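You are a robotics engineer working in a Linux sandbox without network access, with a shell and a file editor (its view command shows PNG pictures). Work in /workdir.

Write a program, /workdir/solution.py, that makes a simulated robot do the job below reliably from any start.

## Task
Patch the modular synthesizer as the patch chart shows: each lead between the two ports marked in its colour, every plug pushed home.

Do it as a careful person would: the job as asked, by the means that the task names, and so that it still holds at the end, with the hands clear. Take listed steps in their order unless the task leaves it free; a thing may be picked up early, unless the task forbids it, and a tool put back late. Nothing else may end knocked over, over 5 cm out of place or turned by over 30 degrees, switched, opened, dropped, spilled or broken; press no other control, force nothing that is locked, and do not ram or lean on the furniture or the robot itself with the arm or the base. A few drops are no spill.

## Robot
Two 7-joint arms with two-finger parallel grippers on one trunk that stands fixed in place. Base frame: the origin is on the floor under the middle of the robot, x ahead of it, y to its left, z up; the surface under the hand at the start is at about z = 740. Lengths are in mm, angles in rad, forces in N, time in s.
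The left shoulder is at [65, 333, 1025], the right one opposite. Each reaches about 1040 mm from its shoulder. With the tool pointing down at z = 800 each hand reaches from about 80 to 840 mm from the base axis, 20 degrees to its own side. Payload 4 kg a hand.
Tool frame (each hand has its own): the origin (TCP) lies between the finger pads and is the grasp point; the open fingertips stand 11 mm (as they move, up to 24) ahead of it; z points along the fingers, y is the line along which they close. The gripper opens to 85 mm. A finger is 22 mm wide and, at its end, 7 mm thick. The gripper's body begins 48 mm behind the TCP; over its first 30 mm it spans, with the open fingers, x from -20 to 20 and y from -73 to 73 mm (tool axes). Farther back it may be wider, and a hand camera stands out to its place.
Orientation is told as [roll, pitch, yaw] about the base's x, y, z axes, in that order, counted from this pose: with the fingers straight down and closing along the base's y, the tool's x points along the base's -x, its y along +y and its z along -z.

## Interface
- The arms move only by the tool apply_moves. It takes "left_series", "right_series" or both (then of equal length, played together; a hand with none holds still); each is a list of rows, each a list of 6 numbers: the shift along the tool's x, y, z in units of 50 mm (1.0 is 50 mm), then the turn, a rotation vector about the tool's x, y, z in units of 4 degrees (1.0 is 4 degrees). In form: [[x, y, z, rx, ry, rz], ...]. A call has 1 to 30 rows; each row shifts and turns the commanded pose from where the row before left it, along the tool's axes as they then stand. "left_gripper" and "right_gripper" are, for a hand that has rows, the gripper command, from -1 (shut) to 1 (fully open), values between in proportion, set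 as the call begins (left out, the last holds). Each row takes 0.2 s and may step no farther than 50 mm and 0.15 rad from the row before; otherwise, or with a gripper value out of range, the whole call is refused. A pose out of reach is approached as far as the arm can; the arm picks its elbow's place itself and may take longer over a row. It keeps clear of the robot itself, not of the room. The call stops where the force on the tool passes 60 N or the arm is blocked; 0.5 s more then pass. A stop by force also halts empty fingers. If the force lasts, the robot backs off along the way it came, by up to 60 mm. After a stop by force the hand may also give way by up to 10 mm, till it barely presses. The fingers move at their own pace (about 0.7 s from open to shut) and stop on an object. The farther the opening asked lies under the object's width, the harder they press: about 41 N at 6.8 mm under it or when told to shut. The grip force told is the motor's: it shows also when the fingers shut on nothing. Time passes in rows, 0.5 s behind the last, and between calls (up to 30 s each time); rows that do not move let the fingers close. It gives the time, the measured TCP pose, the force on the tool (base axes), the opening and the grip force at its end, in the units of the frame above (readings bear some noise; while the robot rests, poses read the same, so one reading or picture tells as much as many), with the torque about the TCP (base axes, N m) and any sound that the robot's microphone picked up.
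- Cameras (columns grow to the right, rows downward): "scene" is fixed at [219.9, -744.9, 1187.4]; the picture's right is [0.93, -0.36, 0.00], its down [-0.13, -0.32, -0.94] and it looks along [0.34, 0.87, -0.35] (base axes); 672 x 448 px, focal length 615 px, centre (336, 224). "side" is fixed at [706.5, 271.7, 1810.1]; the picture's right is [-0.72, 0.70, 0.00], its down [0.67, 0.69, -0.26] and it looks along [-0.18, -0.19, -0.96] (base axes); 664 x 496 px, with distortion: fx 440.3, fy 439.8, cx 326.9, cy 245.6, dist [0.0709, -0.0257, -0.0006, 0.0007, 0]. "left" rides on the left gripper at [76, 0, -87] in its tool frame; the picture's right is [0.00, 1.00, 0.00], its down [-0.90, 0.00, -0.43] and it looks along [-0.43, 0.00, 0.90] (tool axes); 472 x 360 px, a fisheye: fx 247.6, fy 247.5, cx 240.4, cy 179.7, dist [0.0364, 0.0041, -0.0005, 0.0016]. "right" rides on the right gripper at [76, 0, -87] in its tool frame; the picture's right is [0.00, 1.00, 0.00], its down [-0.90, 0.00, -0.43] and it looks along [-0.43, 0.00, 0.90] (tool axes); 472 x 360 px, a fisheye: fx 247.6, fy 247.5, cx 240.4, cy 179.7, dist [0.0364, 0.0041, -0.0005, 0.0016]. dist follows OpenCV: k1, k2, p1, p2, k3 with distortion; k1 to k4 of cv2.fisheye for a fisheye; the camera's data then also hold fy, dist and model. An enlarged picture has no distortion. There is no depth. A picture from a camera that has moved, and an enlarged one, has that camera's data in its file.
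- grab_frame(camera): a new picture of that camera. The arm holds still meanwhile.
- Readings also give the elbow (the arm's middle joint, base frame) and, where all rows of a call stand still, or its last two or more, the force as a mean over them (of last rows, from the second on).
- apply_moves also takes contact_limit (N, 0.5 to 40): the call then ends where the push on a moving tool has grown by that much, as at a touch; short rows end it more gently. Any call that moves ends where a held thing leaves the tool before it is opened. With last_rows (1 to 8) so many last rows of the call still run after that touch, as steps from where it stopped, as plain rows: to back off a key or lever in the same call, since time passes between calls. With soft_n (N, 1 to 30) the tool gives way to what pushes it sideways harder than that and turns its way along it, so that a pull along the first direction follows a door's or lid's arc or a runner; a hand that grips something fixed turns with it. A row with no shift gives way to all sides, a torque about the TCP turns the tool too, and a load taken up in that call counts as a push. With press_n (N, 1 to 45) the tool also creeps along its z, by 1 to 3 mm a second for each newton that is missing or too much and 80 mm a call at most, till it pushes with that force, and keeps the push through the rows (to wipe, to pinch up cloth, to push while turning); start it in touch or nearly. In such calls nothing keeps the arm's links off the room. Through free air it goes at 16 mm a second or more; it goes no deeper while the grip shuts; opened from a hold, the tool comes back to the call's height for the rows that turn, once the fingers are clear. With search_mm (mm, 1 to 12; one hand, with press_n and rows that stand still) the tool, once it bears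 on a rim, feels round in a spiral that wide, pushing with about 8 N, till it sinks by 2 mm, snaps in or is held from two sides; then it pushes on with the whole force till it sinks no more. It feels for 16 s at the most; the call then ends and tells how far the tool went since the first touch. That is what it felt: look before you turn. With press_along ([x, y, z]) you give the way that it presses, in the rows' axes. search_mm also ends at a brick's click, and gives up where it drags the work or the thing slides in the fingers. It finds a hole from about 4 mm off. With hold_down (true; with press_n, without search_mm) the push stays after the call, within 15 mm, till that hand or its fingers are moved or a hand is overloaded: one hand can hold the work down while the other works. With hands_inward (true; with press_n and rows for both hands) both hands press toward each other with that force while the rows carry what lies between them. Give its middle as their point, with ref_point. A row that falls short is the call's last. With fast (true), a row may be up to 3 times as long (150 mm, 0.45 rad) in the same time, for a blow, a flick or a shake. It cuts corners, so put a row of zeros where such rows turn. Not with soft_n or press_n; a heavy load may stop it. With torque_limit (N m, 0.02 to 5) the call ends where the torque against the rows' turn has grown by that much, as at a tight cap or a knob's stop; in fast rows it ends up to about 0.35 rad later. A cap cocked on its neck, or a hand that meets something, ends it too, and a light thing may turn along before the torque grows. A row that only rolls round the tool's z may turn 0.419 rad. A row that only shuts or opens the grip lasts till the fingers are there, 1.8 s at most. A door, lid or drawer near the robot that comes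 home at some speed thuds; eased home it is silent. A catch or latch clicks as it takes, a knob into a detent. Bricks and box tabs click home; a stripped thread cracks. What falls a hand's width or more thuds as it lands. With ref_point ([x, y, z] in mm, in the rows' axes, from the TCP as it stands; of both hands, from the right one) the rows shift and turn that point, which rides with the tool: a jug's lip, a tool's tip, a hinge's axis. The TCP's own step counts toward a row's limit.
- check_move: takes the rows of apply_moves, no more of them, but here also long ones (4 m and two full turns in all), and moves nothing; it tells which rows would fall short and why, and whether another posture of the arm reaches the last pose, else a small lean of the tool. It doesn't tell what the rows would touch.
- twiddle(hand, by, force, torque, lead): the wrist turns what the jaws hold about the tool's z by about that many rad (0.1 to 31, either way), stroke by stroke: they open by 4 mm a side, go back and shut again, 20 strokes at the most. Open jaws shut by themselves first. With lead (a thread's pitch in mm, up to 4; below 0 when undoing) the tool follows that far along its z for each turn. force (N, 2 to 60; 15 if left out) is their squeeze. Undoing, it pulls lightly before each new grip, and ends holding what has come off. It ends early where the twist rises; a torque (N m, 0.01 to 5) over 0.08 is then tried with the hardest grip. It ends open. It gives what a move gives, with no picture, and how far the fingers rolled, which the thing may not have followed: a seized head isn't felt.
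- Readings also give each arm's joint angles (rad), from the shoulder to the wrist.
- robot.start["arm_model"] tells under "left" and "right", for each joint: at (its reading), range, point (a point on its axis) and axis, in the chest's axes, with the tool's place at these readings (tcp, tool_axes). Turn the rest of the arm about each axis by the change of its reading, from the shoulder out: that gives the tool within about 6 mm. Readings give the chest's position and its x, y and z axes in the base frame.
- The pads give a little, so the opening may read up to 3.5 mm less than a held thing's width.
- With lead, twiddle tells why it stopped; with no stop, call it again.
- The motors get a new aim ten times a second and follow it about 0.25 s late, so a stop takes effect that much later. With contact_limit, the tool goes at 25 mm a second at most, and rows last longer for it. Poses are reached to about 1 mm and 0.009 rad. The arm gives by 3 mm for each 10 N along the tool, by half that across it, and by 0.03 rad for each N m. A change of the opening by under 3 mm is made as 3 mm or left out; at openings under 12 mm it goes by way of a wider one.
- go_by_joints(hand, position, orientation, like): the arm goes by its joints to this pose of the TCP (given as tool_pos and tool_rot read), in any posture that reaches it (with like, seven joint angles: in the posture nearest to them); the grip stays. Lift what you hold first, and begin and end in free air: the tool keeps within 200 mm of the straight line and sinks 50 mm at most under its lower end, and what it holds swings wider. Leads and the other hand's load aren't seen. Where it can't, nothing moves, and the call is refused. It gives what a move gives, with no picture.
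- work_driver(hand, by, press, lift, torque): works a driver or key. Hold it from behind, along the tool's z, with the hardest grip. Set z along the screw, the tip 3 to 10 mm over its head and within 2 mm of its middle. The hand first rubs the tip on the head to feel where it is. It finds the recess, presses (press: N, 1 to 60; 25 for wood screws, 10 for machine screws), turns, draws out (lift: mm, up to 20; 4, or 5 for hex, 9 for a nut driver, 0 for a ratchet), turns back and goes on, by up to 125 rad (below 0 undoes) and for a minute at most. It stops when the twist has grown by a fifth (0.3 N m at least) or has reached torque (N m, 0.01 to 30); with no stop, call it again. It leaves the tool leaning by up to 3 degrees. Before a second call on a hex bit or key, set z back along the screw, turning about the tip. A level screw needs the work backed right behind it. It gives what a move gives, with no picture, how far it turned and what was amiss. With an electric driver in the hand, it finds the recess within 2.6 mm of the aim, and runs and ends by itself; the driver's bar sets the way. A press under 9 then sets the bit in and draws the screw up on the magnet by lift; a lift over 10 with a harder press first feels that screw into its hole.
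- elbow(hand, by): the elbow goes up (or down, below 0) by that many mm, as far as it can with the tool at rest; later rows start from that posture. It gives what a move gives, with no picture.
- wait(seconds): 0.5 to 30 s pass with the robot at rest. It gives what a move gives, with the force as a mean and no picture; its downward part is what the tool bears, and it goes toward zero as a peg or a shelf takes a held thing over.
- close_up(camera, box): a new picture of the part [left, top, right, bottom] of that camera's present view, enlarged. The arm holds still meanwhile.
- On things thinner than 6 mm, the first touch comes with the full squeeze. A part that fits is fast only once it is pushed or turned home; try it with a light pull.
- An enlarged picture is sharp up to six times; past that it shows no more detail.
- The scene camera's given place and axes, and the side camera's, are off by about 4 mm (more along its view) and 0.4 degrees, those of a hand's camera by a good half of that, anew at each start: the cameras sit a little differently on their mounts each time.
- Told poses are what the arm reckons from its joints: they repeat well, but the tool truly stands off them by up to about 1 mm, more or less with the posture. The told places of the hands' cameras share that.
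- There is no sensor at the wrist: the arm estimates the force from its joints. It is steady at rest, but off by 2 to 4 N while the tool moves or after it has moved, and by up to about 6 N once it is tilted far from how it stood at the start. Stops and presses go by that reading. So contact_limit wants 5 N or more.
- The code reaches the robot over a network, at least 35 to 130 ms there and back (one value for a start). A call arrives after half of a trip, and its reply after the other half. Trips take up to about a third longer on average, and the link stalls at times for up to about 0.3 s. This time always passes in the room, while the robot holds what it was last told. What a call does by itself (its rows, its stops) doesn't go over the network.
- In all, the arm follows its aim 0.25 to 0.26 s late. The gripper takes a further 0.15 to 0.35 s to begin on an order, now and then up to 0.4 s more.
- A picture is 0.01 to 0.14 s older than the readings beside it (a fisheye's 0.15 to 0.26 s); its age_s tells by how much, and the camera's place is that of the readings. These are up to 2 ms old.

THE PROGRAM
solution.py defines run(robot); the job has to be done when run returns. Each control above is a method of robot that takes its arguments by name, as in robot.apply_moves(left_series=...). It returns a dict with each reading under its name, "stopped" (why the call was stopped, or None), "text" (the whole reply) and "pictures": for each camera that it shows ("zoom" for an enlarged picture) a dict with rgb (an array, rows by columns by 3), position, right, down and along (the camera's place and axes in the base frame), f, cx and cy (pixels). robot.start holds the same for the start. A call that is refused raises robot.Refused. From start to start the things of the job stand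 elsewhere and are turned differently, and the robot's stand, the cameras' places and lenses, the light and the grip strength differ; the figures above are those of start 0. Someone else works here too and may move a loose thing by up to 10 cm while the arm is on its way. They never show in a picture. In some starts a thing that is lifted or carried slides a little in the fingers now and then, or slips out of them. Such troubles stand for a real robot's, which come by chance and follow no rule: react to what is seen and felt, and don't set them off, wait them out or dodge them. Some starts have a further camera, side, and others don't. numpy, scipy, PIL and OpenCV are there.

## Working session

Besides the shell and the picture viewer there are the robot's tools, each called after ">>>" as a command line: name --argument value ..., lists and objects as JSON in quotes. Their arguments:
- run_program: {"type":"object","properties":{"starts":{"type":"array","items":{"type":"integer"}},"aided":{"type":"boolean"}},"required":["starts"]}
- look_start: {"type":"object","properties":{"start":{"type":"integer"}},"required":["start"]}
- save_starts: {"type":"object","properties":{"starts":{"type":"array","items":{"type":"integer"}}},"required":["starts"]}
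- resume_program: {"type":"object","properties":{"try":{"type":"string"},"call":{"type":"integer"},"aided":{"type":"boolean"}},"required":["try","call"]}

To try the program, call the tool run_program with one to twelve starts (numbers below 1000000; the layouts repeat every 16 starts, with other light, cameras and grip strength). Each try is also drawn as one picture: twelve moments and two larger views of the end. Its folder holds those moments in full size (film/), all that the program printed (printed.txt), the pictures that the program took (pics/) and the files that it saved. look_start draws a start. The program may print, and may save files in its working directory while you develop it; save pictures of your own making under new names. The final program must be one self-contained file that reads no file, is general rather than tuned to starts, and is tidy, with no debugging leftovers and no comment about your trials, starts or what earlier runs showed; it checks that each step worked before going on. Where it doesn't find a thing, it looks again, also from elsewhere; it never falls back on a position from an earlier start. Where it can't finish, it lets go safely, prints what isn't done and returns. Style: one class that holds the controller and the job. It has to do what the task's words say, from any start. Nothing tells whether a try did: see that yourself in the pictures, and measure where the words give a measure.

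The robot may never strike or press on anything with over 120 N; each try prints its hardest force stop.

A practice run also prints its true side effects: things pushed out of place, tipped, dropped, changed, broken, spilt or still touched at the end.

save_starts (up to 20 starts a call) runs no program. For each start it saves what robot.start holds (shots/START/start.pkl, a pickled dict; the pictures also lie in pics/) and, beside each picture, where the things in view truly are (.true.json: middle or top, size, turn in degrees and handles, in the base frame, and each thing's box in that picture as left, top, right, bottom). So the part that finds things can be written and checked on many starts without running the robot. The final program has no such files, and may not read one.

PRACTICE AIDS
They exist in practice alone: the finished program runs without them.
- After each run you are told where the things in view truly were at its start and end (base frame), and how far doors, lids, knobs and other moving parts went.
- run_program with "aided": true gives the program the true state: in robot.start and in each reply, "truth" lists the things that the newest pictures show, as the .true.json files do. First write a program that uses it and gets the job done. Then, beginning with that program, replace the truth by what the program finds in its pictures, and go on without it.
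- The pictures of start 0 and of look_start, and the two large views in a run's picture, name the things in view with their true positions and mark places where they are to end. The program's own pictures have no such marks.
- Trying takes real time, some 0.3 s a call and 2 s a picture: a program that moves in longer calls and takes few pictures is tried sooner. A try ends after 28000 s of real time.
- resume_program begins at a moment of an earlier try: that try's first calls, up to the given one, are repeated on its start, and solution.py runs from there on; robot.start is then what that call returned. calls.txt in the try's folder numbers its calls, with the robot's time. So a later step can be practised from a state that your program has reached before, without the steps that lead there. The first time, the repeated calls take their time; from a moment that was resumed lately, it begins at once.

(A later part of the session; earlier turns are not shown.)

```bash
cd /workdir && ls && wc -l main.py tmp/main_049.py && diff tmp/main_049.py main.py
```

```text
__pycache__
all.sh
data
dev.py
exp.py
lg.sh
lib.py
main.py
mk.sh
mkres.py
mont.py
pics
runs
shots
solution.py
start0
tmp
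view.py
  1493 main.py
  1435 tmp/main_049.py
  2928 total
16a17
> from scipy.spatial.distance import cdist
106a108,112
> def strand(place, axis):
>     """Points along a lead that lies folded, from this plug to about where it turns."""
>     return place - np.arange(-20.0, 170.0, 10.0)[:, None] * axis
> 
> 
707c713
<         in_view = ((places - eye) @ (picture["down"] - 0.15 * picture["along"]) < 0) & (places[:, 1] < self.wall)
---
>         in_view = ((places - eye) @ (picture["down"] - 0.09 * picture["along"]) < 0) & (places[:, 1] < self.wall)
801c807,808
<                     ("left", 420, left - 15, 90), ("right", 400, 0, -90)]
---
>                     ("left", 420, left - 15, 90), ("right", 400, 0, -90), ("left", 300, left, -90),
>                     ("right", 400, -480, 90)]
876,877c883,891
<     def shunned(self, place):
<         """How much a place on the table is to be avoided: under the patched leads, where a grasp failed, or far off."""
---
>     def room(self, place, axis):
>         """How much room the lead behind a lying plug has from the other sighted leads; its nearest parts count most."""
>         others = [strand(*plug) for plugs in self.sighted.values() for plug in plugs]
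>         gaps = cdist(strand(place, axis), np.reshape(others, (-1, 3))).min(1, initial=250)
>         return 1 / np.mean(1 / (gaps + 10)) - 10
> 
>     def shunned(self, place, plug):
>         """How much a grasp at a place by this plug is to be avoided: under the patched leads, where one has failed,
>         next to another lead, or far off."""
880c894,895
<         return 6 * under_leads + 6 * sum(np.linalg.norm(place - missed) < 12 for missed in self.missed) + place[0] / 1000
---
>         failed = sum(np.linalg.norm(place - missed) < 12 for missed in self.missed)
>         return 6 * (under_leads + failed) + max(0, 100 - self.room(*plug)) / 12 + place[0] / 1000
882,883c897,898
<     def grasp_pose(self, hand, place, axis, radius=BARREL_RADIUS):
<         """The handiest lean of the tool over a lying plug or cable: how awkward it is, and the tool's pose."""
---
>     def fixtures(self, place, reach):
>         """The points of the synthesizer, its plugs and the chart that are within reach of a place on the table."""
887c902,911
<         solid = solid[np.linalg.norm((solid - place)[:, :2], axis=1) < 220]
---
>         return solid[np.linalg.norm((solid - place)[:, :2], axis=1) < reach]
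> 
>     def clearance(self, solid, tool, axes):
>         """How far the gripper at this pose stays from these points and from the wall."""
>         leftmost = max((GRIPPER_CORNERS @ axes[1]).max(), 0.7 * WRIST_ROOM - WRIST_BACK * axes[1, 2])
>         return min(gripper_gap((solid - tool) @ axes).min(initial=99), self.wall - tool[1] - leftmost)
> 
>     def grasp_pose(self, hand, place, axis, radius=BARREL_RADIUS):
>         """The handiest lean of the tool over a lying plug or cable: how awkward it is, and the tool's pose."""
>         solid = self.fixtures(place, 220)
899,901c923,924
<                 leftmost = max((GRIPPER_CORNERS @ axes[1]).max(), 0.7 * WRIST_ROOM - WRIST_BACK * axes[1, 2])
<                 gap = min(gripper_gap((solid - tool) @ axes).min(initial=99), self.wall - tool[1] - leftmost)
<                 best = min(best, (cost + max(0, 14 - gap) ** 2 / 8, (tool, axes)), key=lambda option: option[0])
---
>                 cost += max(0, 14 - self.clearance(solid, tool, axes)) ** 2 / 8
>                 best = min(best, (cost, (tool, axes)), key=lambda option: option[0])
920c943
<             cost = awkward + self.shunned(place) + min(25, 400 * clutter ** 2) + 20 * max(0, 0.6 - plug[0])
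---
>             cost = awkward + self.shunned(place, plug[1:]) + min(25, 400 * clutter ** 2) + 20 * max(0, 0.6 - plug[0])
947,948c970,971
<         place, axis = min(self.sighted.pop(colour), key=lambda plug: self.shunned(plug[0])
<                           + min(10, self.grasp_pose(self.nearer_hand(plug[0]), *plug)[0]))
---
>         place, axis = min(self.sighted.pop(colour), key=lambda plug: self.shunned(plug[0], plug)
>                           + 5 * math.log1p(self.grasp_pose(self.nearer_hand(plug[0]), *plug)[0] / 3))
957,959c980,982
<         """Draw the cable behind a plug away from the wall, with shut fingers that go down where it leaves them room,
<         and take it before it springs back."""
<         high = np.array([np.clip(place[0] - 80 * axis[0], 400, 750), self.wall - WRIST_ROOM - 35, 1020.0])
---
>         """Draw the cable behind a plug away from the wall, with shut fingers that go down where it leaves them room.
>         It would spring back, so the outer finger stays down behind it while the inner one steps over it."""
>         high = np.array([np.clip(place[0] - 80 * axis[0], 320, 750), self.wall - WRIST_ROOM - 35, 1020.0])
963,965c986,988
<         room = minimum_filter1d(np.clip(self.wall - way[:, 1], 0, 20) * (scores > 0.1), 5)
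<         x = np.clip(way[:, 0], 400, 840)
<         k = np.argmax(room - abs(x - way[:, 0]) - abs(np.arange(len(way)) - 5) / 3)
---
>         gaps = minimum_filter1d(np.clip(self.wall - way[:, 1], 0, 20) * (scores > 0.1), 5)
>         x = np.clip(way[:, 0], 290, 810)
>         k = np.argmax(gaps - abs(x - way[:, 0]) - abs(np.arange(len(way)) - 7) / 3)
967c990,992
<         upright = self.within_reach(hand, start + 60 * inward, from_above([ahead, 0, 0]))
---
>         slant = np.array([-0.35 * ahead, -1, 0])
>         upright = self.within_reach(hand, start + 100 * slant, from_above([ahead, 0, 0]))
>         upright = turn([0, 1, 0], max(0, 390 - x[k]) / 5) @ upright
972c997
<         self.way_out[hand].append((start + 80 * inward + 40 * UP, upright))
---
>         self.way_out[hand].append((start + 100 * slant + 40 * UP, upright))
979,980c1004,1005
<         self.move(hand, self.pose(hand)[0] + 45 * inward, axes, step=6)
<         self.move(hand, self.pose(hand)[0] + 20 * inward, upright, step=6)
---
>         self.move(hand, self.pose(hand)[0] + 45 * slant, axes, step=6)
>         self.move(hand, self.pose(hand)[0] + 42 * slant, upright, step=6)
983,984c1008,1012
<         hop = np.array([14 * UP, 28 * inward, -14 * UP])
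<         self.play({hand: np.pad(hop @ upright / 50, ((0, 0), (0, 3))).tolist()})
---
>         lever = -22 * upright[:, 2] + 28 * inward
>         pivot = self.pose(hand)[0] - lever
>         for along, tilt in ((0, 8), (35, 11), (35, 0)):
>             rocked = turn([1, 0, 0], -tilt)
>             self.move(hand, pivot + along * slant + rocked @ lever, rocked @ upright, step=8)
1016a1045
>             self.missed.append(place)
1018a1048,1049
>         if not grasp.barred and grasp.behind <= NEAR_PLUG:
>             self.draw_aside(hand, *grasp.plug)
1024a1056,1082
>     def way_aside(self, hand, start, axes, place, axis):
>         """The pose to which a hand can draw the lead behind this plug so that it gains most room, or None."""
>         solid, room = self.fixtures(start, 400), self.room(place, axis)
>         least = min(30, self.clearance(solid, start, axes) - 3)
>         most, best = 20, None
>         for angle in range(-105, 106, 15) if room < 90 else []:
>             for length in range(20, 241, 20):
>                 shift = length * turn(UP, angle) @ axis
>                 tool, leant = start + shift, self.within_reach(hand, start + shift, axes)
>                 gain = self.room(place + shift, axis) - room
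>                 handy = tool[0] > HANDOVER[0] - 20 and leant[2, 2] < -0.9
>                 if gain < -3 or not handy or self.clearance(solid, tool, leant) < least:
>                     break
>                 if gain - length / 4 > most:
>                     most, best = gain - length / 4, (tool, leant)
>         return best
> 
>     def draw_aside(self, hand, place, axis):
>         """Draw a lead flat over the table away from its neighbours: one that it lifted or knocked would spring open."""
>         start, axes = self.pose(hand)
>         aside = self.way_aside(hand, start + 15 * UP, axes, place, axis)
>         if aside:
>             self.move(hand, start + 15 * UP, axes, step=8)
>             self.way_out[hand].pop()
>             self.move(hand, *aside, step=10)
>             self.way_out[hand] = [self.overhead(hand, *aside), (aside[0] + 45 * UP, aside[1])]
> 
1046c1104
<         self.move(hand, high, self.within_reach(hand, high, upright), step=30)
---
>         self.move(hand, high, self.within_reach(hand, high, upright), step=15)
```

```bash
cd /workdir && sed -n 1,420p main.py
```

```text
"""Patch a modular synthesizer as its chart shows.

A plug that lies on the table can only be taken from above, across its barrel, and cannot be pushed
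home in that grip. So one hand lifts a lead by one plug, the other hand takes the plug that dangles,
tip down, and the first hand lets go and takes its own plug anew in the same way. Then each hand
finds its jack with its own camera and presses its plug home. Lengths are in mm, angles in degrees.
"""
import collections
import functools
import itertools
import math

import cv2
import numpy as np
from scipy.ndimage import map_coordinates, minimum_filter1d
from scipy.optimize import least_squares
from scipy.spatial.distance import cdist
from scipy.spatial.transform import Rotation

UP = np.array([0.0, 0.0, 1.0])
SIDE = {"left": 1, "right": -1}
OTHER = {"left": "right", "right": "left"}
TOOL_AT_ZERO = np.diag([-1.0, 1.0, -1.0])

# Hue and its tolerance for each colour of lead; black is told by its darkness.
HUES = {"red": (-2, 12), "orange": (22, 11), "yellow": (47, 13), "green": (133, 35),
        "blue": (224, 22), "purple": (276, 26)}

# The panel, in its own axes: to the right, away from the robot, up. A jack is (column, row from the far side).
JACKS = {(c, r): np.array([(c - 2.5) * 48, (1 - r) * 33, 0.0]) for c in range(6) for r in range(3)}
KNOBS = np.array([[(c - 2.5) * 48, 73.0, 18.0] for c in range(6)])
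FIELD = (-144.0, 144.0, -53.5, 87.5)
CASE = (-161.0, 161.0, -59.5, 93.5)
CARD = (-170.0, 170.0, -135.0, 120.0)
TABLE_GUESS, PANEL_HEIGHT = 740.0, 49.3
MAP_SCALE = 0.6

# A plug's place is the middle of its barrel, its axis points to the tip.
BARREL_RADIUS, CABLE_RADIUS, PIN, SEATED = 4.5, 1.8, 14.0, 12.8
SLOPE = 36.0
PLUG_IN_TOOL = np.array([-6.2, 0.0, 20.4])
PIN_IN_TOOL = PLUG_IN_TOOL + 20 * np.array([-math.cos(math.radians(SLOPE)), 0.0, math.sin(math.radians(SLOPE))])

# How far the arm gives along the tool's axes for each newton on a plug that it holds.
GIVE = np.array([0.7, 0.7, 0.3])

# The gripper as boxes in the tool frame (low corner, high corner), and the arm's reach to its wrist.
GRIPPER = np.array([[[-11, -22, -14], [11, 22, 24]], [[-20, -42, -48], [20, 42, -14]],
                    [[-22, -66, -80], [22, 66, -48]], [[-54, -50, -170], [54, 50, -80]],
                    [[54, -22, -170], [98, 22, -80]]], float)
GRIPPER_CORNERS = np.array([corner for box in GRIPPER for corner in itertools.product(*box.T)])
WRIST_BACK, WRIST_NEAR, WRIST_FAR = 310.0, 262.0, 712.0

# A wall stands on the left: how near to the panel's middle till it is measured, and the wrist's room from it.
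WALL_GUESS, WRIST_ROOM = 385.0, 95.0

# Where a plug dangles while it changes hands: over the free table before the synthesizer.
HANDOVER = np.array([400.0, 0.0, 865.0])

# A way to take a lying lead: whether it is barred, its cost, the plug (place, axis), where the fingers shut, the
# tool's pose, and how far behind the plug that is. The cable is held less firmly, so a grasp on it costs more;
# from farther behind the plug than NEAR_PLUG it only serves to drag the lead to a better place.
Grasp = collections.namedtuple("Grasp", "barred cost plug place pose behind")
NEAR_PLUG = 100.0


def unit(v):
    v = np.asarray(v, float)
    return v / np.linalg.norm(v, axis=-1, keepdims=True)


def heading(azimuth):
    return np.array([math.cos(math.radians(azimuth)), math.sin(math.radians(azimuth)), 0.0])


def turn(axis, angle):
    return Rotation.from_rotvec(unit(axis) * math.radians(angle)).as_matrix()


def pointing(azimuth, slope):
    """Tool axes for fingers that point this way and this far below level, with the camera on top."""
    s, c = math.sin(math.radians(slope)), math.cos(math.radians(slope))
    z, x = c * heading(azimuth) - s * UP, s * heading(azimuth) + c * UP
    return np.column_stack([x, np.cross(z, x), z])


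def from_above(axis):
    """Tool axes to take a lying plug across its barrel, with the camera over the cable."""
    return pointing(math.degrees(math.atan2(-axis[1], -axis[0])), 90)


def between(start, end, fraction):
    """The pose (place, axes) at this fraction of the straight way from one pose to another."""
    rotation = Rotation.from_matrix(start[1].T @ end[1]).as_rotvec()
    return start[0] + fraction * np.subtract(end[0], start[0]), start[1] @ cv2.Rodrigues(rotation * fraction)[0]


def apart(one, other):
    """The distance and the angle between two poses."""
    return np.linalg.norm(np.subtract(one[0], other[0])), math.degrees(Rotation.from_matrix(one[1].T @ other[1]).magnitude())


def around(place, reach):
    """The corners of a box that reaches this far to either side of a place."""
    return place + np.array(list(itertools.product((-1, 1), repeat=3))) * reach


def strand(place, axis):
    """Points along a lead that lies folded, from this plug to about where it turns."""
    return place - np.arange(-20.0, 170.0, 10.0)[:, None] * axis


def hides(plate, extent, eye, places):
    """Which places a flat plate (origin, axes) of this extent hides from an eye."""
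    eye, places = ((points - plate[0]) @ np.linalg.inv(plate[1]).T for points in (eye, places))
    u, v, _ = (eye + (places - eye) * eye[2] / (eye[2] - places[:, 2:])).T
    return (eye[2] * places[:, 2] < 0) & (u > extent[0] - 4) & (u < extent[1] + 4) & (v > extent[2] - 4) & (v < extent[3] + 4)


def gripper_gap(points):
    """How far points of the tool frame lie outside the gripper; below 0 they are inside it."""
    beyond = np.maximum(GRIPPER[:, 0] - points[..., None, :], points[..., None, :] - GRIPPER[:, 1])
    return (np.linalg.norm(np.maximum(beyond, 0), axis=-1) + np.minimum(beyond.max(-1), 0)).min(-1)


def project(picture, points):
    """The pixels (column, row) at which a picture shows points of the base frame."""
    d = np.asarray(points, float) - picture["position"]
    x, y, z = d @ picture["right"], d @ picture["down"], d @ picture["along"]
    if picture.get("model") == "fisheye":
        r = np.hypot(x, y) + 1e-9
        t = np.arctan2(r, z)
        gain = t * np.polyval([*picture["dist"][::-1], 1.0], t * t) / r
    else:
        gain = 1.0 / np.maximum(z, 1.0)
    return np.stack([picture["f"] * x * gain + picture["cx"],
                     picture.get("fy", picture["f"]) * y * gain + picture["cy"]], -1)


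def sample(image, pixels):
    return map_coordinates(image, [pixels[..., 1], pixels[..., 0]], order=1, cval=0.0)


def plane_grid(origin, axes, extent, scale):
    """Points of a plane, laid out as a picture of it from above."""
    u, v = np.meshgrid(np.arange(extent[0], extent[1] + 1e-6, scale), np.arange(extent[3], extent[2] - 1e-6, -scale))
    return origin + u[..., None] * axes[:, 0] + v[..., None] * axes[:, 1]


def rectify(picture, grid):
    pixels = project(picture, grid).astype(np.float32)
    return cv2.remap(picture["rgb"], pixels[..., 0], pixels[..., 1], cv2.INTER_LINEAR).astype(np.float32)


def balanced_hsv(rgb):
    """Hue, saturation and value, with the picture's colour cast taken out."""
    rgb = cv2.GaussianBlur(rgb.astype(np.float32), (0, 0), 0.7) + 1
    grey = rgb.mean(2, keepdims=True)
    cast = np.median((rgb / grey)[grey[..., 0] >= np.percentile(grey, 40)], axis=0)
    return cv2.split(cv2.cvtColor((rgb / cast).astype(np.float32), cv2.COLOR_RGB2HSV))


def surround(image, size):
    """The brightness that would be there without the dark marks narrower than size pixels."""
    return cv2.morphologyEx(image, cv2.MORPH_CLOSE, np.ones((int(size) | 1,) * 2, np.uint8)) + 1


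def peak(scores):
    """The highest score and its place (column, row), to a fraction of a pixel."""
    _, best, _, (x, y) = cv2.minMaxLoc(scores)
    place = np.array([x, y], float)
    for k, (line, i) in enumerate(((scores[y], x), (scores[:, x], y))):
        if 0 < i < len(line) - 1:
            place[k] += 0.5 * (line[i + 1] - line[i - 1]) / (2 * line[i] - line[i - 1] - line[i + 1] + 1e-12)
    return best, place


class Patcher:
    """The robot's controller and the job. A step that goes wrong raises RuntimeError and is tried anew."""

    def __init__(self, robot):
        self.robot = robot
        self.state = robot.start
        self.arms = robot.start["arm_model"]
        self.chest = np.array(robot.start["chest position"], float)
        self.lens = {hand: (robot.start["pictures"][hand], self.pose(hand)) for hand in SIDE}
        self.camera_shift = {hand: np.zeros(3) for hand in SIDE}
        self.hold = {hand: None for hand in SIDE}
        self.behind = {hand: 0.0 for hand in SIDE}
        self.way_out = {hand: [] for hand in SIDE}
        self.panel = self.panel_map = self.table = self.wall = self.card = self.chart = None
        self.sighted = {}
        self.missed = []
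        self.seated = {}
        self.proud = {}
        self.failures = 0
        self.random = np.random.default_rng(0)

    # ------------------------------------------------------------------ arms

    def pose(self, hand):
        axes = Rotation.from_euler("xyz", self.state[hand + "_tool_rot"]).as_matrix() @ TOOL_AT_ZERO
        return np.array(self.state[hand + "_tool_pos"], float), axes

    def call(self, control, **arguments):
        """Use a control, keep its readings, and notice a plug that has left the fingers."""
        self.state = reply = getattr(self.robot, control)(**arguments)
        if reply["stopped"] and any(self.hold.values()):
            self.state = self.robot.wait(seconds=0.8)
        for hand in SIDE:
            if self.hold[hand] and self.state[hand + "_width"] < 0.4:
                self.hold[hand] = None
                raise RuntimeError(f"the lead slipped out of the {hand} hand")
            if self.hold[hand] == "upright" and not self.on_barrel(hand):
                self.hold[hand] = "askew"
                raise RuntimeError(f"the plug slid in the {hand} hand")
        return reply

    def on_barrel(self, hand):
        return 7.5 < self.state[hand + "_width"] < 10.5

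    def shoulder(self, hand):
        return self.chest + self.arms[hand]["point"][1]

    def wrist_offset(self, hand, place, axes):
        return place - WRIST_BACK * axes[:, 2] - self.shoulder(hand)

    def clear_of_shoulder(self, hand, place, axes):
        """The place, raised if the arm cannot fold far enough for it."""
        offset = self.wrist_offset(hand, place, axes)
        if np.linalg.norm(offset) >= WRIST_NEAR:
            return place
        return place + UP * (math.sqrt(WRIST_NEAR ** 2 - offset[:2] @ offset[:2]) - offset[2])

    def within_reach(self, hand, place, axes):
        """The tool axes, leant toward the shoulder as far as needed to reach the place."""
        hinge = np.cross(place - self.shoulder(hand), UP)
        for lean in range(0, 46, 2):
            leant = turn(hinge, lean) @ axes
            if np.linalg.norm(self.wrist_offset(hand, place, leant)) <= WRIST_FAR:
                break
        return leant

    def forward(self, hand, angles):
        """The tool's place and axes and each joint's point and axis at these joint angles."""
        arm = self.arms[hand]
        axes, shift, points, directions = np.eye(3), self.chest, [], []
        for point, axis, change in zip(np.array(arm["point"]), unit(arm["axis"]), angles - np.array(arm["at"])):
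            points.append(axes @ point + shift)
            directions.append(axes @ axis)
            axes = axes @ cv2.Rodrigues(axis * change)[0]
            shift = points[-1] - axes @ point
        return axes @ arm["tcp"] + shift, axes @ np.array(arm["tool_axes"]).T, np.array(points), np.array(directions)

    def posture(self, hand, place, axes, same_wrist):
        """Joint angles for a pose, with the elbow up and a little inward, and the wrist bent upward or as it is now."""
        angles = np.array([0.3, 0.6, 0.3, 1.8, 1.5, -0.8, 0.0])
        for _ in range(100):
            tool, tool_axes, points, directions = self.forward(hand, angles)
            line = unit(points[5] - points[1]) * SIDE[hand]
            up, elbow = unit(UP - line * line[2]), points[3] - points[1]
            lean = unit(elbow) @ unit((points[5] - points[1]) * [1, 1, 0])
            swivel = max(np.interp(-axes[2, 2], [0.7, 0.95], [10, 25]), np.interp(lean, [0.1, 0.45], [28, 10]))
            error = np.r_[(place - tool) / 300, Rotation.from_matrix(axes @ tool_axes.T).as_rotvec(),
                          math.radians(swivel) - math.atan2(elbow @ np.cross(line, up), elbow @ up)]
            if abs(error).max() < 1e-3:
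                break
            jacobian = np.vstack([np.cross(directions, tool - points).T / 300, directions.T,
                                  np.r_[directions[:3] @ line, np.zeros(4)]])
            step = jacobian.T @ np.linalg.solve(jacobian @ jacobian.T + 1e-3 * np.eye(7), error)
            angles += step * min(1.0, 0.4 / abs(step).max())
        wrist = np.sign(self.state[hand + "_joint angles"][5]) if same_wrist else -1
        for middle, sign in ((1, 1), (3, 1), (5, wrist)):
            if angles[middle] * sign < 0:
                angles[middle - 1:middle + 2] += math.pi, -2 * angles[middle], math.pi
        return (angles + math.pi) % (2 * math.pi) - math.pi

    def swing(self, hand, place, axes, same_wrist=False):
        """Go to a pose by the joints, which also sets the arm's posture; by rows if there is no such way."""
        place = self.clear_of_shoulder(hand, np.asarray(place, float), axes)
        orientation = Rotation.from_matrix(axes @ TOOL_AT_ZERO).as_euler("xyz").tolist()
        for like in (self.posture(hand, place, axes, same_wrist).tolist(), list(self.state[hand + "_joint angles"])):
            try:
                reply = self.call("go_by_joints", hand=hand, position=place.tolist(), orientation=orientation, like=like)
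            except self.robot.Refused:
                continue
            if reply["stopped"]:
                raise RuntimeError(f"the {hand} arm was stopped: {reply['stopped']}")
            return
        self.play(self.rows({hand: (place, axes)}, 30))
        if not self.is_at(hand, place, axes):
            raise RuntimeError(f"the {hand} arm found no way")

    def is_at(self, hand, place, axes):
        distance, angle = apart(self.pose(hand), (self.clear_of_shoulder(hand, place, axes), axes))
        return distance < 12 and angle < 6

    def glide(self, targets):
        """Take one hand, or both by turns, along a straight way in short swings, so that no elbow strays."""
        starts = {hand: self.pose(hand) for hand in targets}
        distance, angle = np.max([apart(starts[hand], targets[hand]) for hand in targets], axis=0)
        count = math.ceil(max(distance / (75 if len(targets) == 2 else 200), angle / 45))
        leeway = np.clip(0.1 * distance + 0.4 * angle, 6, 30)
        done = 0.0
        while max(distance, angle) > 2 and done < 0.999:
            for shorter in (1, 0.7, 0.5, 0.35, 0.25):
                fraction = min(1.0, done + shorter / count)
                poses = {hand: between(starts[hand], targets[hand], fraction) for hand in targets}
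                if all(self.straying(hand, *pose) < leeway for hand, pose in poses.items()):
                    break
            for hand in sorted(poses, key=lambda each: -apart(poses[each], self.pose(OTHER[each]))[0]):
                self.swing(hand, *poses[hand], same_wrist=True)
            done = fraction

    def straying(self, hand, place, axes):
        """How far the tool would leave the straight line half way through a swing to this pose."""
        place = self.clear_of_shoulder(hand, place, axes)
        halfway = (self.posture(hand, place, axes, True) + self.state[hand + "_joint angles"]) / 2
        return np.linalg.norm(self.forward(hand, halfway)[0] - (place + self.pose(hand)[0]) / 2)

    def rows(self, targets, step):
        """Rows that ease each hand along a straight way to its target, round the shoulder if need be."""
        def count(starts, ends, spare):
            distance, angle = np.max([apart(starts[hand], ends[hand]) for hand in targets], axis=0)
            return max(1, math.ceil(spare * max(distance / step, angle / 8)))

        starts = before = {hand: self.pose(hand) for hand in targets}
        series = {hand: [] for hand in targets}
        for even in np.linspace(0, 1, count(starts, targets, 1.3) + 1)[1:]:
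            eased = 0.5 * even + 0.25 * (1 - math.cos(math.pi * even))
            poses = {hand: between(starts[hand], targets[hand], eased) for hand in targets}
            poses = {hand: (self.clear_of_shoulder(hand, *pose), pose[1]) for hand, pose in poses.items()}
            parts = np.linspace(0, 1, count(before, poses, 1) + 1)
            for hand in targets:
                way = [between(before[hand], poses[hand], part) for part in parts]
                series[hand] += [[*(a.T @ (q - p) / 50), *(Rotation.from_matrix(a.T @ b).as_rotvec(degrees=True) / 4)]
                                 for (p, a), (q, b) in zip(way, way[1:])]
            before = poses
        return series

    def play(self, series, opening=None):
        """Play rows for one or both hands, in as many calls as it takes."""
        for first in range(0, len(next(iter(series.values()))), 29):
            arguments = {hand + "_series": rows[first:first + 29] + [[0.0] * 6] for hand, rows in series.items()}
            if opening is not None:
                arguments.update({hand + "_gripper": opening / 42.5 - 1 for hand in series})
            stopped = self.call("apply_moves", **arguments)["stopped"]
            if stopped:
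                raise RuntimeError(f"a move was stopped: {stopped}")

    def move_together(self, targets, step=45.0, opening=None):
        """Move one or both hands by rows; where an arm falls short, it goes the rest of the way by its joints,
        unless it would have to swing round close to the table."""
        targets = {hand: (np.asarray(place, float), axes) for hand, (place, axes) in targets.items()}
        self.play(self.rows(targets, step), opening)
        for hand, target in targets.items():
            if not self.is_at(hand, *target):
                change = abs(self.posture(hand, *target, True) - self.state[hand + "_joint angles"]).max()
                if change > 1.5 and self.pose(hand)[0][2] < TABLE_GUESS + 105:
                    raise RuntimeError(f"the {hand} arm fell short")
                self.swing(hand, *target, same_wrist=True)

    def move(self, hand, place, axes=None, step=45.0, opening=None):
        self.move_together({hand: (place, self.pose(hand)[1] if axes is None else axes)}, step, opening)

    def grip(self, hand, opening):
        """Open or shut the fingers, and wait till they are there or press on something."""
        self.hold[hand] = None
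        self.call("apply_moves", **{hand + "_series": [[0.0] * 6], hand + "_gripper": opening / 42.5 - 1})
        if abs(self.state[hand + "_width"] - opening) > 3 and self.state[hand + "_grasp_force"] < 10:
            self.call("wait", seconds=0.8)

    def take(self, hand, hold, what, behind=0.0):
        """Shut the fingers on a plug's barrel, or on the cable this far behind it, or else open them again."""
        opening = self.state[hand + "_width"]
        self.grip(hand, 0)
        widest = 6.0 if behind <= NEAR_PLUG else 12.0
        if not (1.5 < self.state[hand + "_width"] < widest if behind else self.on_barrel(hand)):
            self.grip(hand, opening)
            raise RuntimeError(f"{what} was missed")
        self.hold[hand], self.behind[hand] = hold, behind

    def feel(self, hand, direction, distance, step=1.5):
        """Move a hand this way in short steps till it touches; tells whether it did."""
        start, axes = self.pose(hand)
        for _ in range(8):
            before = (self.pose(hand)[0] - start) @ direction
            count = min(30, round((distance - before) / step))
            if count < 1:
                return False
            self.call("apply_moves", **{hand + "_series": [[*(axes.T @ direction * step / 50), 0, 0, 0]] * count},
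                      contact_limit=6)
            if (self.pose(hand)[0] - start) @ direction < before + 0.7 * step:
                return True
        return True

    def touch_down(self, hand, ease):
        """Lower a hand till it touches, and ease it off again; gives the fingertips' height over the table."""
        axes = self.pose(hand)[1]
        lowest = self.table + abs(axes[2]) @ [11, self.state[hand + "_width"] / 2 + 7, 24]
        if not self.feel(hand, -UP, self.pose(hand)[0][2] - lowest - 10, step=4):
            self.feel(hand, -UP, 25)
        height = self.pose(hand)[0][2] - lowest
        self.move(hand, self.pose(hand)[0] + (ease if height < 2.5 else 0.3) * UP, axes)
        return height

    def back_out(self, hand):
        """Leave the synthesizer or the table by the way that the hand came."""
        while self.way_out[hand]:
            self.move(hand, *self.way_out[hand].pop(), step=25)

    def points_down(self, hand):
        return self.pose(hand)[1][2, 2] < -0.85

    def parked(self, hand):
        """The pose of a hand that is out of the way: up and to its own side."""
        y = self.wall - WRIST_ROOM - 85 if hand == "left" else -265.0
        return np.array([450.0, y, 1070.0]), pointing(-80 * SIDE[hand], 80)

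    def wayside(self, hand, place):
```

```bash
cd /workdir && sed -n 420,800p main.py
```

```text
    def wayside(self, hand, place):
        """A pose between a place and the parked one, so that the hand turns and tilts one after the other."""
        middle = (place + self.parked(hand)[0]) / 2
        room = (self.wall - WRIST_ROOM - 25 - middle[1]) / 250 if hand == "left" else 1.0
        return middle, pointing(-SIDE[hand] * math.degrees(math.asin(np.clip(room, 0, 0.85))), SLOPE)

    def park(self, hand):
        self.back_out(hand)
        if self.pose(hand)[0][2] < 1015 and not self.points_down(hand):
            self.glide({hand: self.wayside(hand, self.pose(hand)[0])})
        if max(apart(self.pose(hand), self.parked(hand))) > 10:
            self.swing(hand, *self.parked(hand))

    # --------------------------------------------------------------- cameras

    def look(self, hand, pixels=None, margin=10):
        """A picture from a hand's camera, enlarged on these pixels of its view if any are given."""
        if pixels is None:
            picture = self.robot.grab_frame(camera=hand)["pictures"][hand]
        else:
            size = np.array(self.lens[hand][0]["rgb"].shape[1::-1])
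            low = np.clip(pixels.min(0) - margin, size * [0.1, 0.0], size * 0.9 - 70)
            high = np.clip(pixels.max(0) + margin, low + 70, size * 0.9)
            picture = self.robot.close_up(camera=hand, box=[int(v) for v in (*low, *high)])["pictures"]["zoom"]
        return {**picture, "position": picture["position"] + self.pose(hand)[1] @ self.camera_shift[hand]}

    def zoom(self, hand, points, margin=6):
        """A picture from a hand's camera, enlarged on these points."""
        (place, axes), (lens, (lens_place, lens_axes)) = self.pose(hand), self.lens[hand]
        return self.look(hand, project(lens, lens_place + (points - place) @ axes @ lens_axes.T), margin)

    def calibrate(self, hand):
        """Find how the camera sits on its mount, from the outline of the open fingertips."""
        place, axes = self.pose(hand)
        half = self.state[hand + "_width"] / 2
        outline, outward = [], []
        for s in (-1, 1):
            for a, b, normal in (([8.1, s * (half + 1.5), 11.6], [8.1, s * (half + 5.5), 11.6], UP),
                                 ([6.1, s * half, 11.6], [-9.3, s * half, 11.6], [0, -s, 0]),
                                 ([-11.3, s * half, 8.6], [-11.3, s * half, -12], [0, -s, 0])):
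                outline.append(place + np.linspace(a, b, 8) @ axes.T)
                outward.append(axes @ normal)
        outline = np.array(outline)
        picture = self.zoom(hand, outline.reshape(-1, 3), margin=16)
        grey = cv2.GaussianBlur(picture["rgb"].astype(np.float32).mean(2), (0, 0), 0.8)
        pixels = project(picture, outline)
        normals = unit(pixels[:, -1] - pixels[:, 0])[:, ::-1] * [-1, 1]
        normals *= np.sign(((project(picture, outline[:, 0] + outward) - pixels[:, 0]) * normals).sum(1))[:, None]
        shift = np.zeros(3)
        for reach in (26, 8):
            across = np.arange(-reach, reach, 0.25)
            probes = project(picture, outline - shift)[:, :, None] + across[:, None] * normals[:, None, None]
            steepest = np.gradient(sample(grey, probes), axis=2).argmax(2)
            edges = np.take_along_axis(probes, steepest[..., None, None], 2)[:, :, 0]
            fit = least_squares(lambda x: ((project(picture, outline - x) - edges) * normals[:, None]).sum(2).ravel(),
                                shift, loss="cauchy", f_scale=reach / 8)
            shift = fit.x
        if np.mean(abs(fit.fun) < 2) < 0.75 or np.linalg.norm(shift) > 12:
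            return False
        self.camera_shift[hand] += axes.T @ shift
        return True

    # ------------------------------------------------------- panel and chart

    def on_panel(self, points, panel=None):
        origin, axes = panel or self.panel
        return origin + np.asarray(points, float) @ axes.T

    def in_panel(self, points):
        return (np.asarray(points, float) - self.panel[0]) @ self.panel[1]

    def panel_yaw(self):
        return math.degrees(math.atan2(self.panel[1][1, 1], self.panel[1][0, 1]))

    @staticmethod
    def corners(extent):
        return np.array([[u, v, 0.0] for u in extent[:2] for v in extent[2:]])

    @staticmethod
    def panel_sketch(scale):
        """How the panel roughly looks: a light field with dark jacks, labels and knobs in a dark case."""
        u, v, _ = np.moveaxis(plane_grid(np.zeros(3), np.eye(3), CASE, scale), -1, 0)
        sketch = ((u > FIELD[0]) & (u < FIELD[1]) & (v > FIELD[2]) & (v < FIELD[3])).astype(np.float32)
        across = u % 48 - 24
        sketch[np.hypot(across, v - KNOBS[0, 1]) < 9] = 0
        sketch[(abs(across) < 13) & (abs(v - 51) < 4)] = 0.6
        for row in (-33, 0, 33):
            sketch[np.hypot(across, v - row) < 5] = 0.5
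            sketch[(abs(across) < 11) & (abs(v - row + 11.5) < 3)] = 0.65
        return sketch

    def spot_panel(self, picture):
        """Where in a picture the panel roughly lies, or None."""
        sketch, extent, scale = self.panel_sketch(2.0), (-420, 420, -300, 300), 2.0
        middle = np.array([630.0, picture["position"][1], TABLE_GUESS + PANEL_HEIGHT])
        best, panel = 0.5, None
        for yaw in np.arange(-45, 46, 2.5):
            axes = np.column_stack([heading(yaw - 90), heading(yaw), UP])
            grid = plane_grid(middle, axes, extent, scale)
            view = np.log(rectify(picture, grid).mean(2) + 30)
            score, (x, y) = peak(cv2.matchTemplate(view, sketch, cv2.TM_CCOEFF_NORMED))
            if score > best:
                best, panel = score, (grid[round(y), round(x)] - axes @ [CASE[0], CASE[3], 0], axes)
        return panel

    def fit_panel(self, picture, panel, marks, seen_at):
        """The panel's pose that shows its marks where they were seen, and how far off each one stays."""
        pixels = project(picture, self.on_panel(seen_at, panel))
        pixel_size = np.linalg.norm(panel[0] - picture["position"]) / picture["f"]

        def moved(x):
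            return panel[0] + x[:3], cv2.Rodrigues(x[3:] / 100)[0] @ panel[1]

        def misfit(x):
            errors = (project(picture, self.on_panel(marks, moved(x))) - pixels) * pixel_size
            return np.r_[errors.ravel(), moved(x)[1][:2, 2] * 20]

        fit = least_squares(misfit, np.zeros(6), loss="soft_l1", f_scale=0.3)
        return moved(fit.x), np.hypot(*fit.fun[:-2].reshape(-1, 2).T)

    def fit_jacks(self, picture, panel):
        """The panel's pose from the rings of its empty jacks, or None."""
        scale, marks = 0.4, np.array(list(JACKS.values()))
        radius = np.hypot(*np.mgrid[-20:21, -20:21]) * scale
        for reach in (15, 6, 5):
            view = np.log(rectify(picture, plane_grid(*panel, CASE, scale)).mean(2) + 12)
            rings = 0
            for ring in (2, 3, 4.2, 5.4):
                band = np.exp(-(radius - ring) ** 2 / 0.72)
                kernel = band * (radius - np.average(radius, weights=band))
                rings = rings + cv2.filter2D(view, -1, kernel / abs(kernel).sum()) ** 2
            seen_at = []
            for u, v, _ in marks:
                corner = np.round(np.array([u - CASE[0], CASE[3] - v]) / scale).astype(int) - reach
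                x, y = corner + peak(rings[corner[1]:, corner[0]:][:2 * reach + 1, :2 * reach + 1])[1]
                seen_at.append([CASE[0] + x * scale, CASE[3] - y * scale, 0])
            panel, errors = self.fit_panel(picture, panel, marks, seen_at)
        return panel if np.sum(errors < 0.6) >= 15 else None

    @staticmethod
    def ink(picture, panel, margin):
        """The panel's print as seen from above, free of shadows and of coloured cables."""
        extent = np.array(CASE) + MAP_SCALE * margin * np.array([-1, 1, -1, 1])
        _, saturation, value = balanced_hsv(rectify(picture, plane_grid(*panel, extent, MAP_SCALE)))
        darkness = np.clip(1 - value / surround(value, 5 / MAP_SCALE), 0, 0.5) * (saturation < 0.42) * (value > 8)
        return cv2.GaussianBlur(darkness, (0, 0), 1.0)

    def match_panel(self, picture, panel, reach):
        """The panel's pose from its labels, as far as they show between the cables, or None."""
        labels = [jack + [0, -10, 0] for jack in JACKS.values()] + [[u, 51, 0] for u in KNOBS[:, 0]]
        wide, high = 34, 14
        for margin in (int(reach / MAP_SCALE), 7):
            view = self.ink(picture, panel, margin)
            marks, scores = [], []
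            for u, v, _ in labels:
                x, y = round((u - CASE[0]) / MAP_SCALE), round((CASE[3] - v) / MAP_SCALE)
                window = view[y - high:y + high + 1 + 2 * margin, x - wide:x + wide + 1 + 2 * margin]
                patch = self.panel_map[y - high:y + high + 1, x - wide:x + wide + 1]
                scores.append(cv2.matchTemplate(window + 0.01 * self.random.random(window.shape, np.float32),
                                                patch, cv2.TM_CCOEFF_NORMED))
                marks.append([u, v, 0.0])
            votes = sum(cv2.dilate(np.maximum(s, 0) ** 3, np.ones((5, 5))) for s in scores)
            low = np.maximum(np.round(peak(votes)[1]).astype(int) - 7, 0)
            peaks = [peak(s[low[1]:low[1] + 15, low[0]:low[0] + 15]) for s in scores]
            good = np.array([score > 0.6 for score, _ in peaks])
            if good.sum() < 5:
                return None
            shifts = np.array([[*((low + place - margin) * MAP_SCALE * [1, -1]), 0] for _, place in peaks])
            panel, errors = self.fit_panel(picture, panel, np.array(marks)[good], (marks + shifts)[good])
        return panel if np.sum(errors < 0.6) >= max(5, 0.6 * len(errors)) else None

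    def chart_diagrams(self, picture):
        """Every framed drawing of the panel in a picture: its corners and a straightened view."""
        value = picture["rgb"].astype(np.float32).max(2)
        dark = value < 0.6 * surround(cv2.GaussianBlur(value, (0, 0), 1), 21)
        outlines, family = cv2.findContours(dark.astype(np.uint8), cv2.RETR_CCOMP, cv2.CHAIN_APPROX_SIMPLE)
        holes = {}
        for outline, links in zip(outlines, family[0] if outlines else []):
            if links[3] >= 0 and cv2.contourArea(outline) > 300:
                holes.setdefault(links[3], []).append(outline)
        size = plane_grid(np.zeros(3), np.eye(3), CASE, 0.5).shape[1::-1]
        field = (self.corners(FIELD)[[1, 3, 2, 0], :2] - [CASE[0], CASE[3]]) * [2, -2]
        for parts in holes.values():
            hull = cv2.convexHull(np.vstack(parts))
            quad = cv2.approxPolyDP(hull, 0.03 * cv2.arcLength(hull, True), True)[:, 0].astype(np.float32)
            if len(quad) == 4 and cv2.contourArea(quad) > 4000:
                quad = quad[np.argsort(np.arctan2(*(quad - quad.mean(0)).T[::-1]))]
                mapping = cv2.getPerspectiveTransform(quad, field.astype(np.float32))
                yield quad, cv2.warpPerspective(picture["rgb"], mapping, size)

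    @staticmethod
    def chart_marks(view):
        """The pair of jacks that a straightened diagram marks in each colour, or None if it is unclear."""
        hue, saturation, value = balanced_hsv(view)
        grid = plane_grid(np.zeros(3), np.eye(3), CASE, 0.5)
        marks = {}
        for jack, place in JACKS.items():
            radius = np.linalg.norm(grid - place, axis=2)
            dot, paper = (radius > 2.5) & (radius < 4.2), (radius > 8) & (radius < 16)
            if np.median(saturation[dot]) > 0.35:
                tint = np.degrees(np.angle(np.exp(1j * np.radians(hue[dot])).mean()))
                colour = min(HUES, key=lambda name: abs((tint - HUES[name][0] + 180) % 360 - 180))
                marks.setdefault(colour, []).append(jack)
            elif np.median(value[dot]) < 0.45 * np.median(value[paper]):
                marks.setdefault("black", []).append(jack)
        return marks if marks and all(len(pair) == 2 for pair in marks.values()) else None

    # ----------------------------------------------------------------- plugs

    @staticmethod
    def colour_map(picture, colour, near):
        """How much each pixel looks like a lead of this colour that is about at the point near."""
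        if "hsv" not in picture:
            picture["hsv"] = balanced_hsv(picture["rgb"])
        hue, saturation, value = picture["hsv"]
        pixels_per_mm = picture["f"] / np.linalg.norm(near - picture["position"])
        if colour == "black":
            value = value / surround(value, 24 * pixels_per_mm)
            likeness = np.clip((0.82 - value) / 0.3, 0, 1) * np.clip((0.2 - saturation * value) / 0.08, 0, 1)
        else:
            off = ((hue - HUES[colour][0] + 180) % 360 - 180) / HUES[colour][1]
            tint = saturation * np.exp(-off ** 4)
            purest = cv2.dilate(cv2.blur(tint, (2, 2)), np.ones((int(10 * pixels_per_mm) | 1,) * 2))
            likeness = np.clip((tint / np.maximum(purest, 0.45) - 0.3) / 0.45, 0, 1)
        return cv2.GaussianBlur(likeness.astype(np.float32), (0, 0), 0.6 * pixels_per_mm)

    @staticmethod
    def plug_scores(views, places, axes):
        """How well plugs at these poses fit the views (picture, colour map): 1 at best."""
        probes = [(t, s * o, 0, w) for s in (-1, 1) for t in (-10, -6, -2, 2, 6, 10) for o, w in ((3.5, 1), (5.6, -1))]
        probes += [(t, s * o, rim, w) for s in (-1, 1) for t, o, rim, w in (
            (11, 2.8, 3.3, 1.5), (13.3, 3.0, 3.3, -1.5), (-16, 2.2, 0, 0.7), (-17, 4.8, 0, -0.7),
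            (-22, 0.8, 0, 0.7), (-22, 3.8, 0, -0.7), (-29, 0, 0, 0.7), (33, 0, 0, -0.7))]
        along, across, rim, weight = np.array(probes).T
        total = 0
        for picture, likeness in views:
            sight = unit(places - picture["position"])
            sideways = unit(np.cross(axes, sight))
            edge = np.cross(sideways, axes) * -np.sign((sight * axes).sum(1))[:, None]
            points = (places[:, None] + along[:, None] * axes[:, None] + across[:, None] * sideways[:, None]
                      + rim[:, None] * edge[:, None])
            total = total + sample(likeness, project(picture, points)) @ weight
        return total / len(views) / weight[weight > 0].sum()

    def refine_plug(self, views, place, axis, free):
        """The best-fitting plug pose near this one; free masks the base axes along which it may change."""
        for spread in (2.0, 1.3, 0.9, 0.6, 0.4, 0.25, 0.15, 0.1):
            places = place + spread * self.random.normal(size=(250, 3)) * free
            axes = unit(axis + spread * 0.06 * self.random.normal(size=(250, 3)) * free)
            best = np.argsort(-self.plug_scores(views, places, axes))[:8]
            place, axis = places[best].mean(0), unit(axes[best].mean(0))
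        return self.plug_scores(views, place[None], axis[None])[0], place, axis

    def best_plugs(self, views, places, axes, free, count):
        """Up to count distinct plugs, from every pairing of these places and axes, the best first."""
        places = places[np.all([sample(m, project(p, places)) > 0.55 for p, m in views], axis=0)]
        places = places[self.random.permutation(len(places))[:6000]]
        if not len(places):
            return []
        scores = np.array([self.plug_scores(views, places, np.tile(axis, (len(places), 1))) for axis in axes])
        found = []
        for _ in range(count + 3):
            k, i = np.unravel_index(scores.argmax(), scores.shape)
            if scores[k, i] < 0.25:
                break
            found.append(self.refine_plug(views, places[i], axes[k], free))
            scores[:, np.linalg.norm(places - places[i], axis=1) < 12] = 0
        plugs = []
        for plug in sorted(found, key=lambda f: -f[0]):
            if all(np.linalg.norm(plug[1] - other[1]) > 14 for other in plugs):
                plugs.append(plug)
        return plugs[:count]

    @staticmethod
    def trace_cable(picture, likeness, place, axis, steps):
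        """The way of the cable over the table from a lying plug, in steps of 5 mm, and how clearly each step shows."""
        ways, bearings, scores = (place - 25 * axis)[None, None], np.arctan2([-axis[1]], [-axis[0]]), np.zeros((1, 0))
        for _ in range(steps):
            bearings = (bearings[:, None] + np.radians([-20, -8, 0, 8, 20])).ravel()
            ahead = np.column_stack([np.cos(bearings), np.sin(bearings), 0 * bearings])
            ways, scores = np.repeat(ways, 5, axis=0), np.repeat(scores, 5, axis=0)
            ends = ways[:, -1] + 5 * ahead
            on, *beside = (sample(likeness, project(picture, ends + s * np.cross(ahead, UP))) for s in (0, -5, 5))
            ways, scores = np.hstack([ways, ends[:, None]]), np.column_stack([scores, on - np.maximum(*beside)])
            keep = np.argsort(-scores.sum(1))[:80]
            ways, bearings, scores = ways[keep], bearings[keep], scores[keep]
        return ways[0, 1:], scores[0]

    def lying_plugs(self, picture, colour, middle, reach, least):
        """The plugs of this colour that lie within reach of the point middle and fit this well, the clearest first."""
        middle = np.r_[middle[:2], self.table + BARREL_RADIUS]
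        places = plane_grid(middle, np.eye(3), (-reach, reach, -reach, reach), 2.0).reshape(-1, 3)
        eye = picture["position"]
        in_view = ((places - eye) @ (picture["down"] - 0.09 * picture["along"]) < 0) & (places[:, 1] < self.wall)
        printed = CARD if colour == "black" else CASE
        in_view &= ~hides(self.panel, CASE, eye, places) & ~hides(self.card, printed, eye, places)
        view = picture, self.colour_map(picture, colour, middle)
        plugs = self.best_plugs([view], places[in_view], [heading(a) for a in range(0, 360, 10)], np.array([1, 1, 0]), 4)
        enlarged = picture.get("model") != "fisheye"
        # Its own shadow makes a black plug look wider: it may fit less well, but its cable has to show better.
        least, least_cable = (least - 0.1, 0.5) if enlarged and colour == "black" else (least, 0.3)

        def is_plug(score, place, axis):
            barrel = [place + t * axis + s * np.cross(axis, UP) for t in (-8, -4, 0, 4, 8) for s in (-3, 3)]
            if score < least or enlarged and sample(view[1], project(picture, barrel)).mean() < 0.87:
                return False
            return self.trace_cable(*view, place, axis, 7 if enlarged else 20)[1].mean() > least_cable

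        return [plug for plug in plugs if is_plug(*plug)][:2]

    # ---------------------------------------------------------------- survey

    def unfold(self):
        """Bring both arms into their working posture and find how their cameras sit."""
        down = pointing(180, 90)
        self.move_together({"left": ([450, 300, 1080], down), "right": ([450, -150, 1080], down)})
        for hand in ("right", "left"):
            for x, y in ((380, 150), (350, 110), (410, 200)):
                self.swing(hand, [x, SIDE[hand] * y, 980], pointing(-80 * SIDE[hand], 45))
                if self.calibrate(hand):
                    break

    def find_panel(self):
        """Measure the panel and keep a map of its print."""
        self.swing("right", [400, -260, 1050], pointing(80, 80))
        for x, y in ((480, 210), (480, 40), (540, 270), (420, 130)):
            self.glide({"left": ([x, y, 1000], pointing(-35, 50))})
            rough = self.spot_panel(self.look("left"))
            if rough:
                self.glide({"left": (rough[0] + [-105, 65, 195], pointing(-30, 56))})
                rough = self.spot_panel(self.look("left"))
            if rough:
                picture = self.zoom("left", self.on_panel(self.corners(CASE), rough))
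                self.panel = self.fit_jacks(picture, rough)
                if self.panel:
                    self.panel_map = self.ink(picture, self.panel, 0)
                    self.table, self.wall = self.panel[0][2] - PANEL_HEIGHT, self.panel[0][1] + WALL_GUESS
                    return
        raise RuntimeError("the synthesizer was not found")

    def find_card(self, views):
        """Measure the card that the chart is on, from the corners of its diagram in these views (picture, corners)."""
        def card(x):
            return x[:3], x[5] * np.column_stack([heading(x[3] - 90), pointing(x[3], -x[4])[:, [2, 0]]])

        def misfit(x):
            diagram = self.on_panel(self.corners(FIELD)[[1, 3, 2, 0]], card(x))
            errors = [project(picture, diagram) - quad for picture, quad in views]
            return np.r_[np.ravel(errors), (self.on_panel(self.corners(CARD)[0], card(x))[2] - self.table) / 3]

        self.card = card(least_squares(misfit, [*(self.panel[0] + [250, 0, 100]), 0, 60, 1.2]).x)

    def read_chart(self):
        """The pair of jacks for each colour, as two looks at the chart agree on it."""
        readings = []
        for x, y, azimuth in ((-40, 130, -28), (-20, 100, -24), (-60, 120, -35), (-30, 40, -15), (-30, -20, -5)):
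            self.glide({"left": (self.panel[0] + [x, y, 220], pointing(azimuth, 28))})
            for rough, _ in self.chart_diagrams(self.look("left")):
                picture = self.look("left", rough)
                for quad, view in self.chart_diagrams(picture):
                    marks = self.chart_marks(view)
                    readings.append((marks, (picture, quad)))
                    views = [view for other, view in readings if other == marks]
                    if marks and len(views) > 1:
                        self.find_card(views)
                        return marks
        raise RuntimeError("the chart could not be read")

    def find_wall(self, picture):
        """Measure where the wall stands, from the dark line at its foot."""
        middle = np.array([picture["position"][0], self.panel[0][1], self.table])
        grid = plane_grid(middle, np.eye(3), (-300, 300, 320, 480), 1.0)
        view = np.log(rectify(picture, grid).mean(2) + 5)
        darkness = np.percentile(surround(view, 15) - 1 - view, 30, axis=1)
        if darkness.max() > 0.05:
            self.wall = grid[darkness.argmax(), 0, 1]

    def look_for(self, colours):
        """Look down on the table from one place after another till these leads are sighted, by both their plugs
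        if one has not been enough."""
        def wanted():
```

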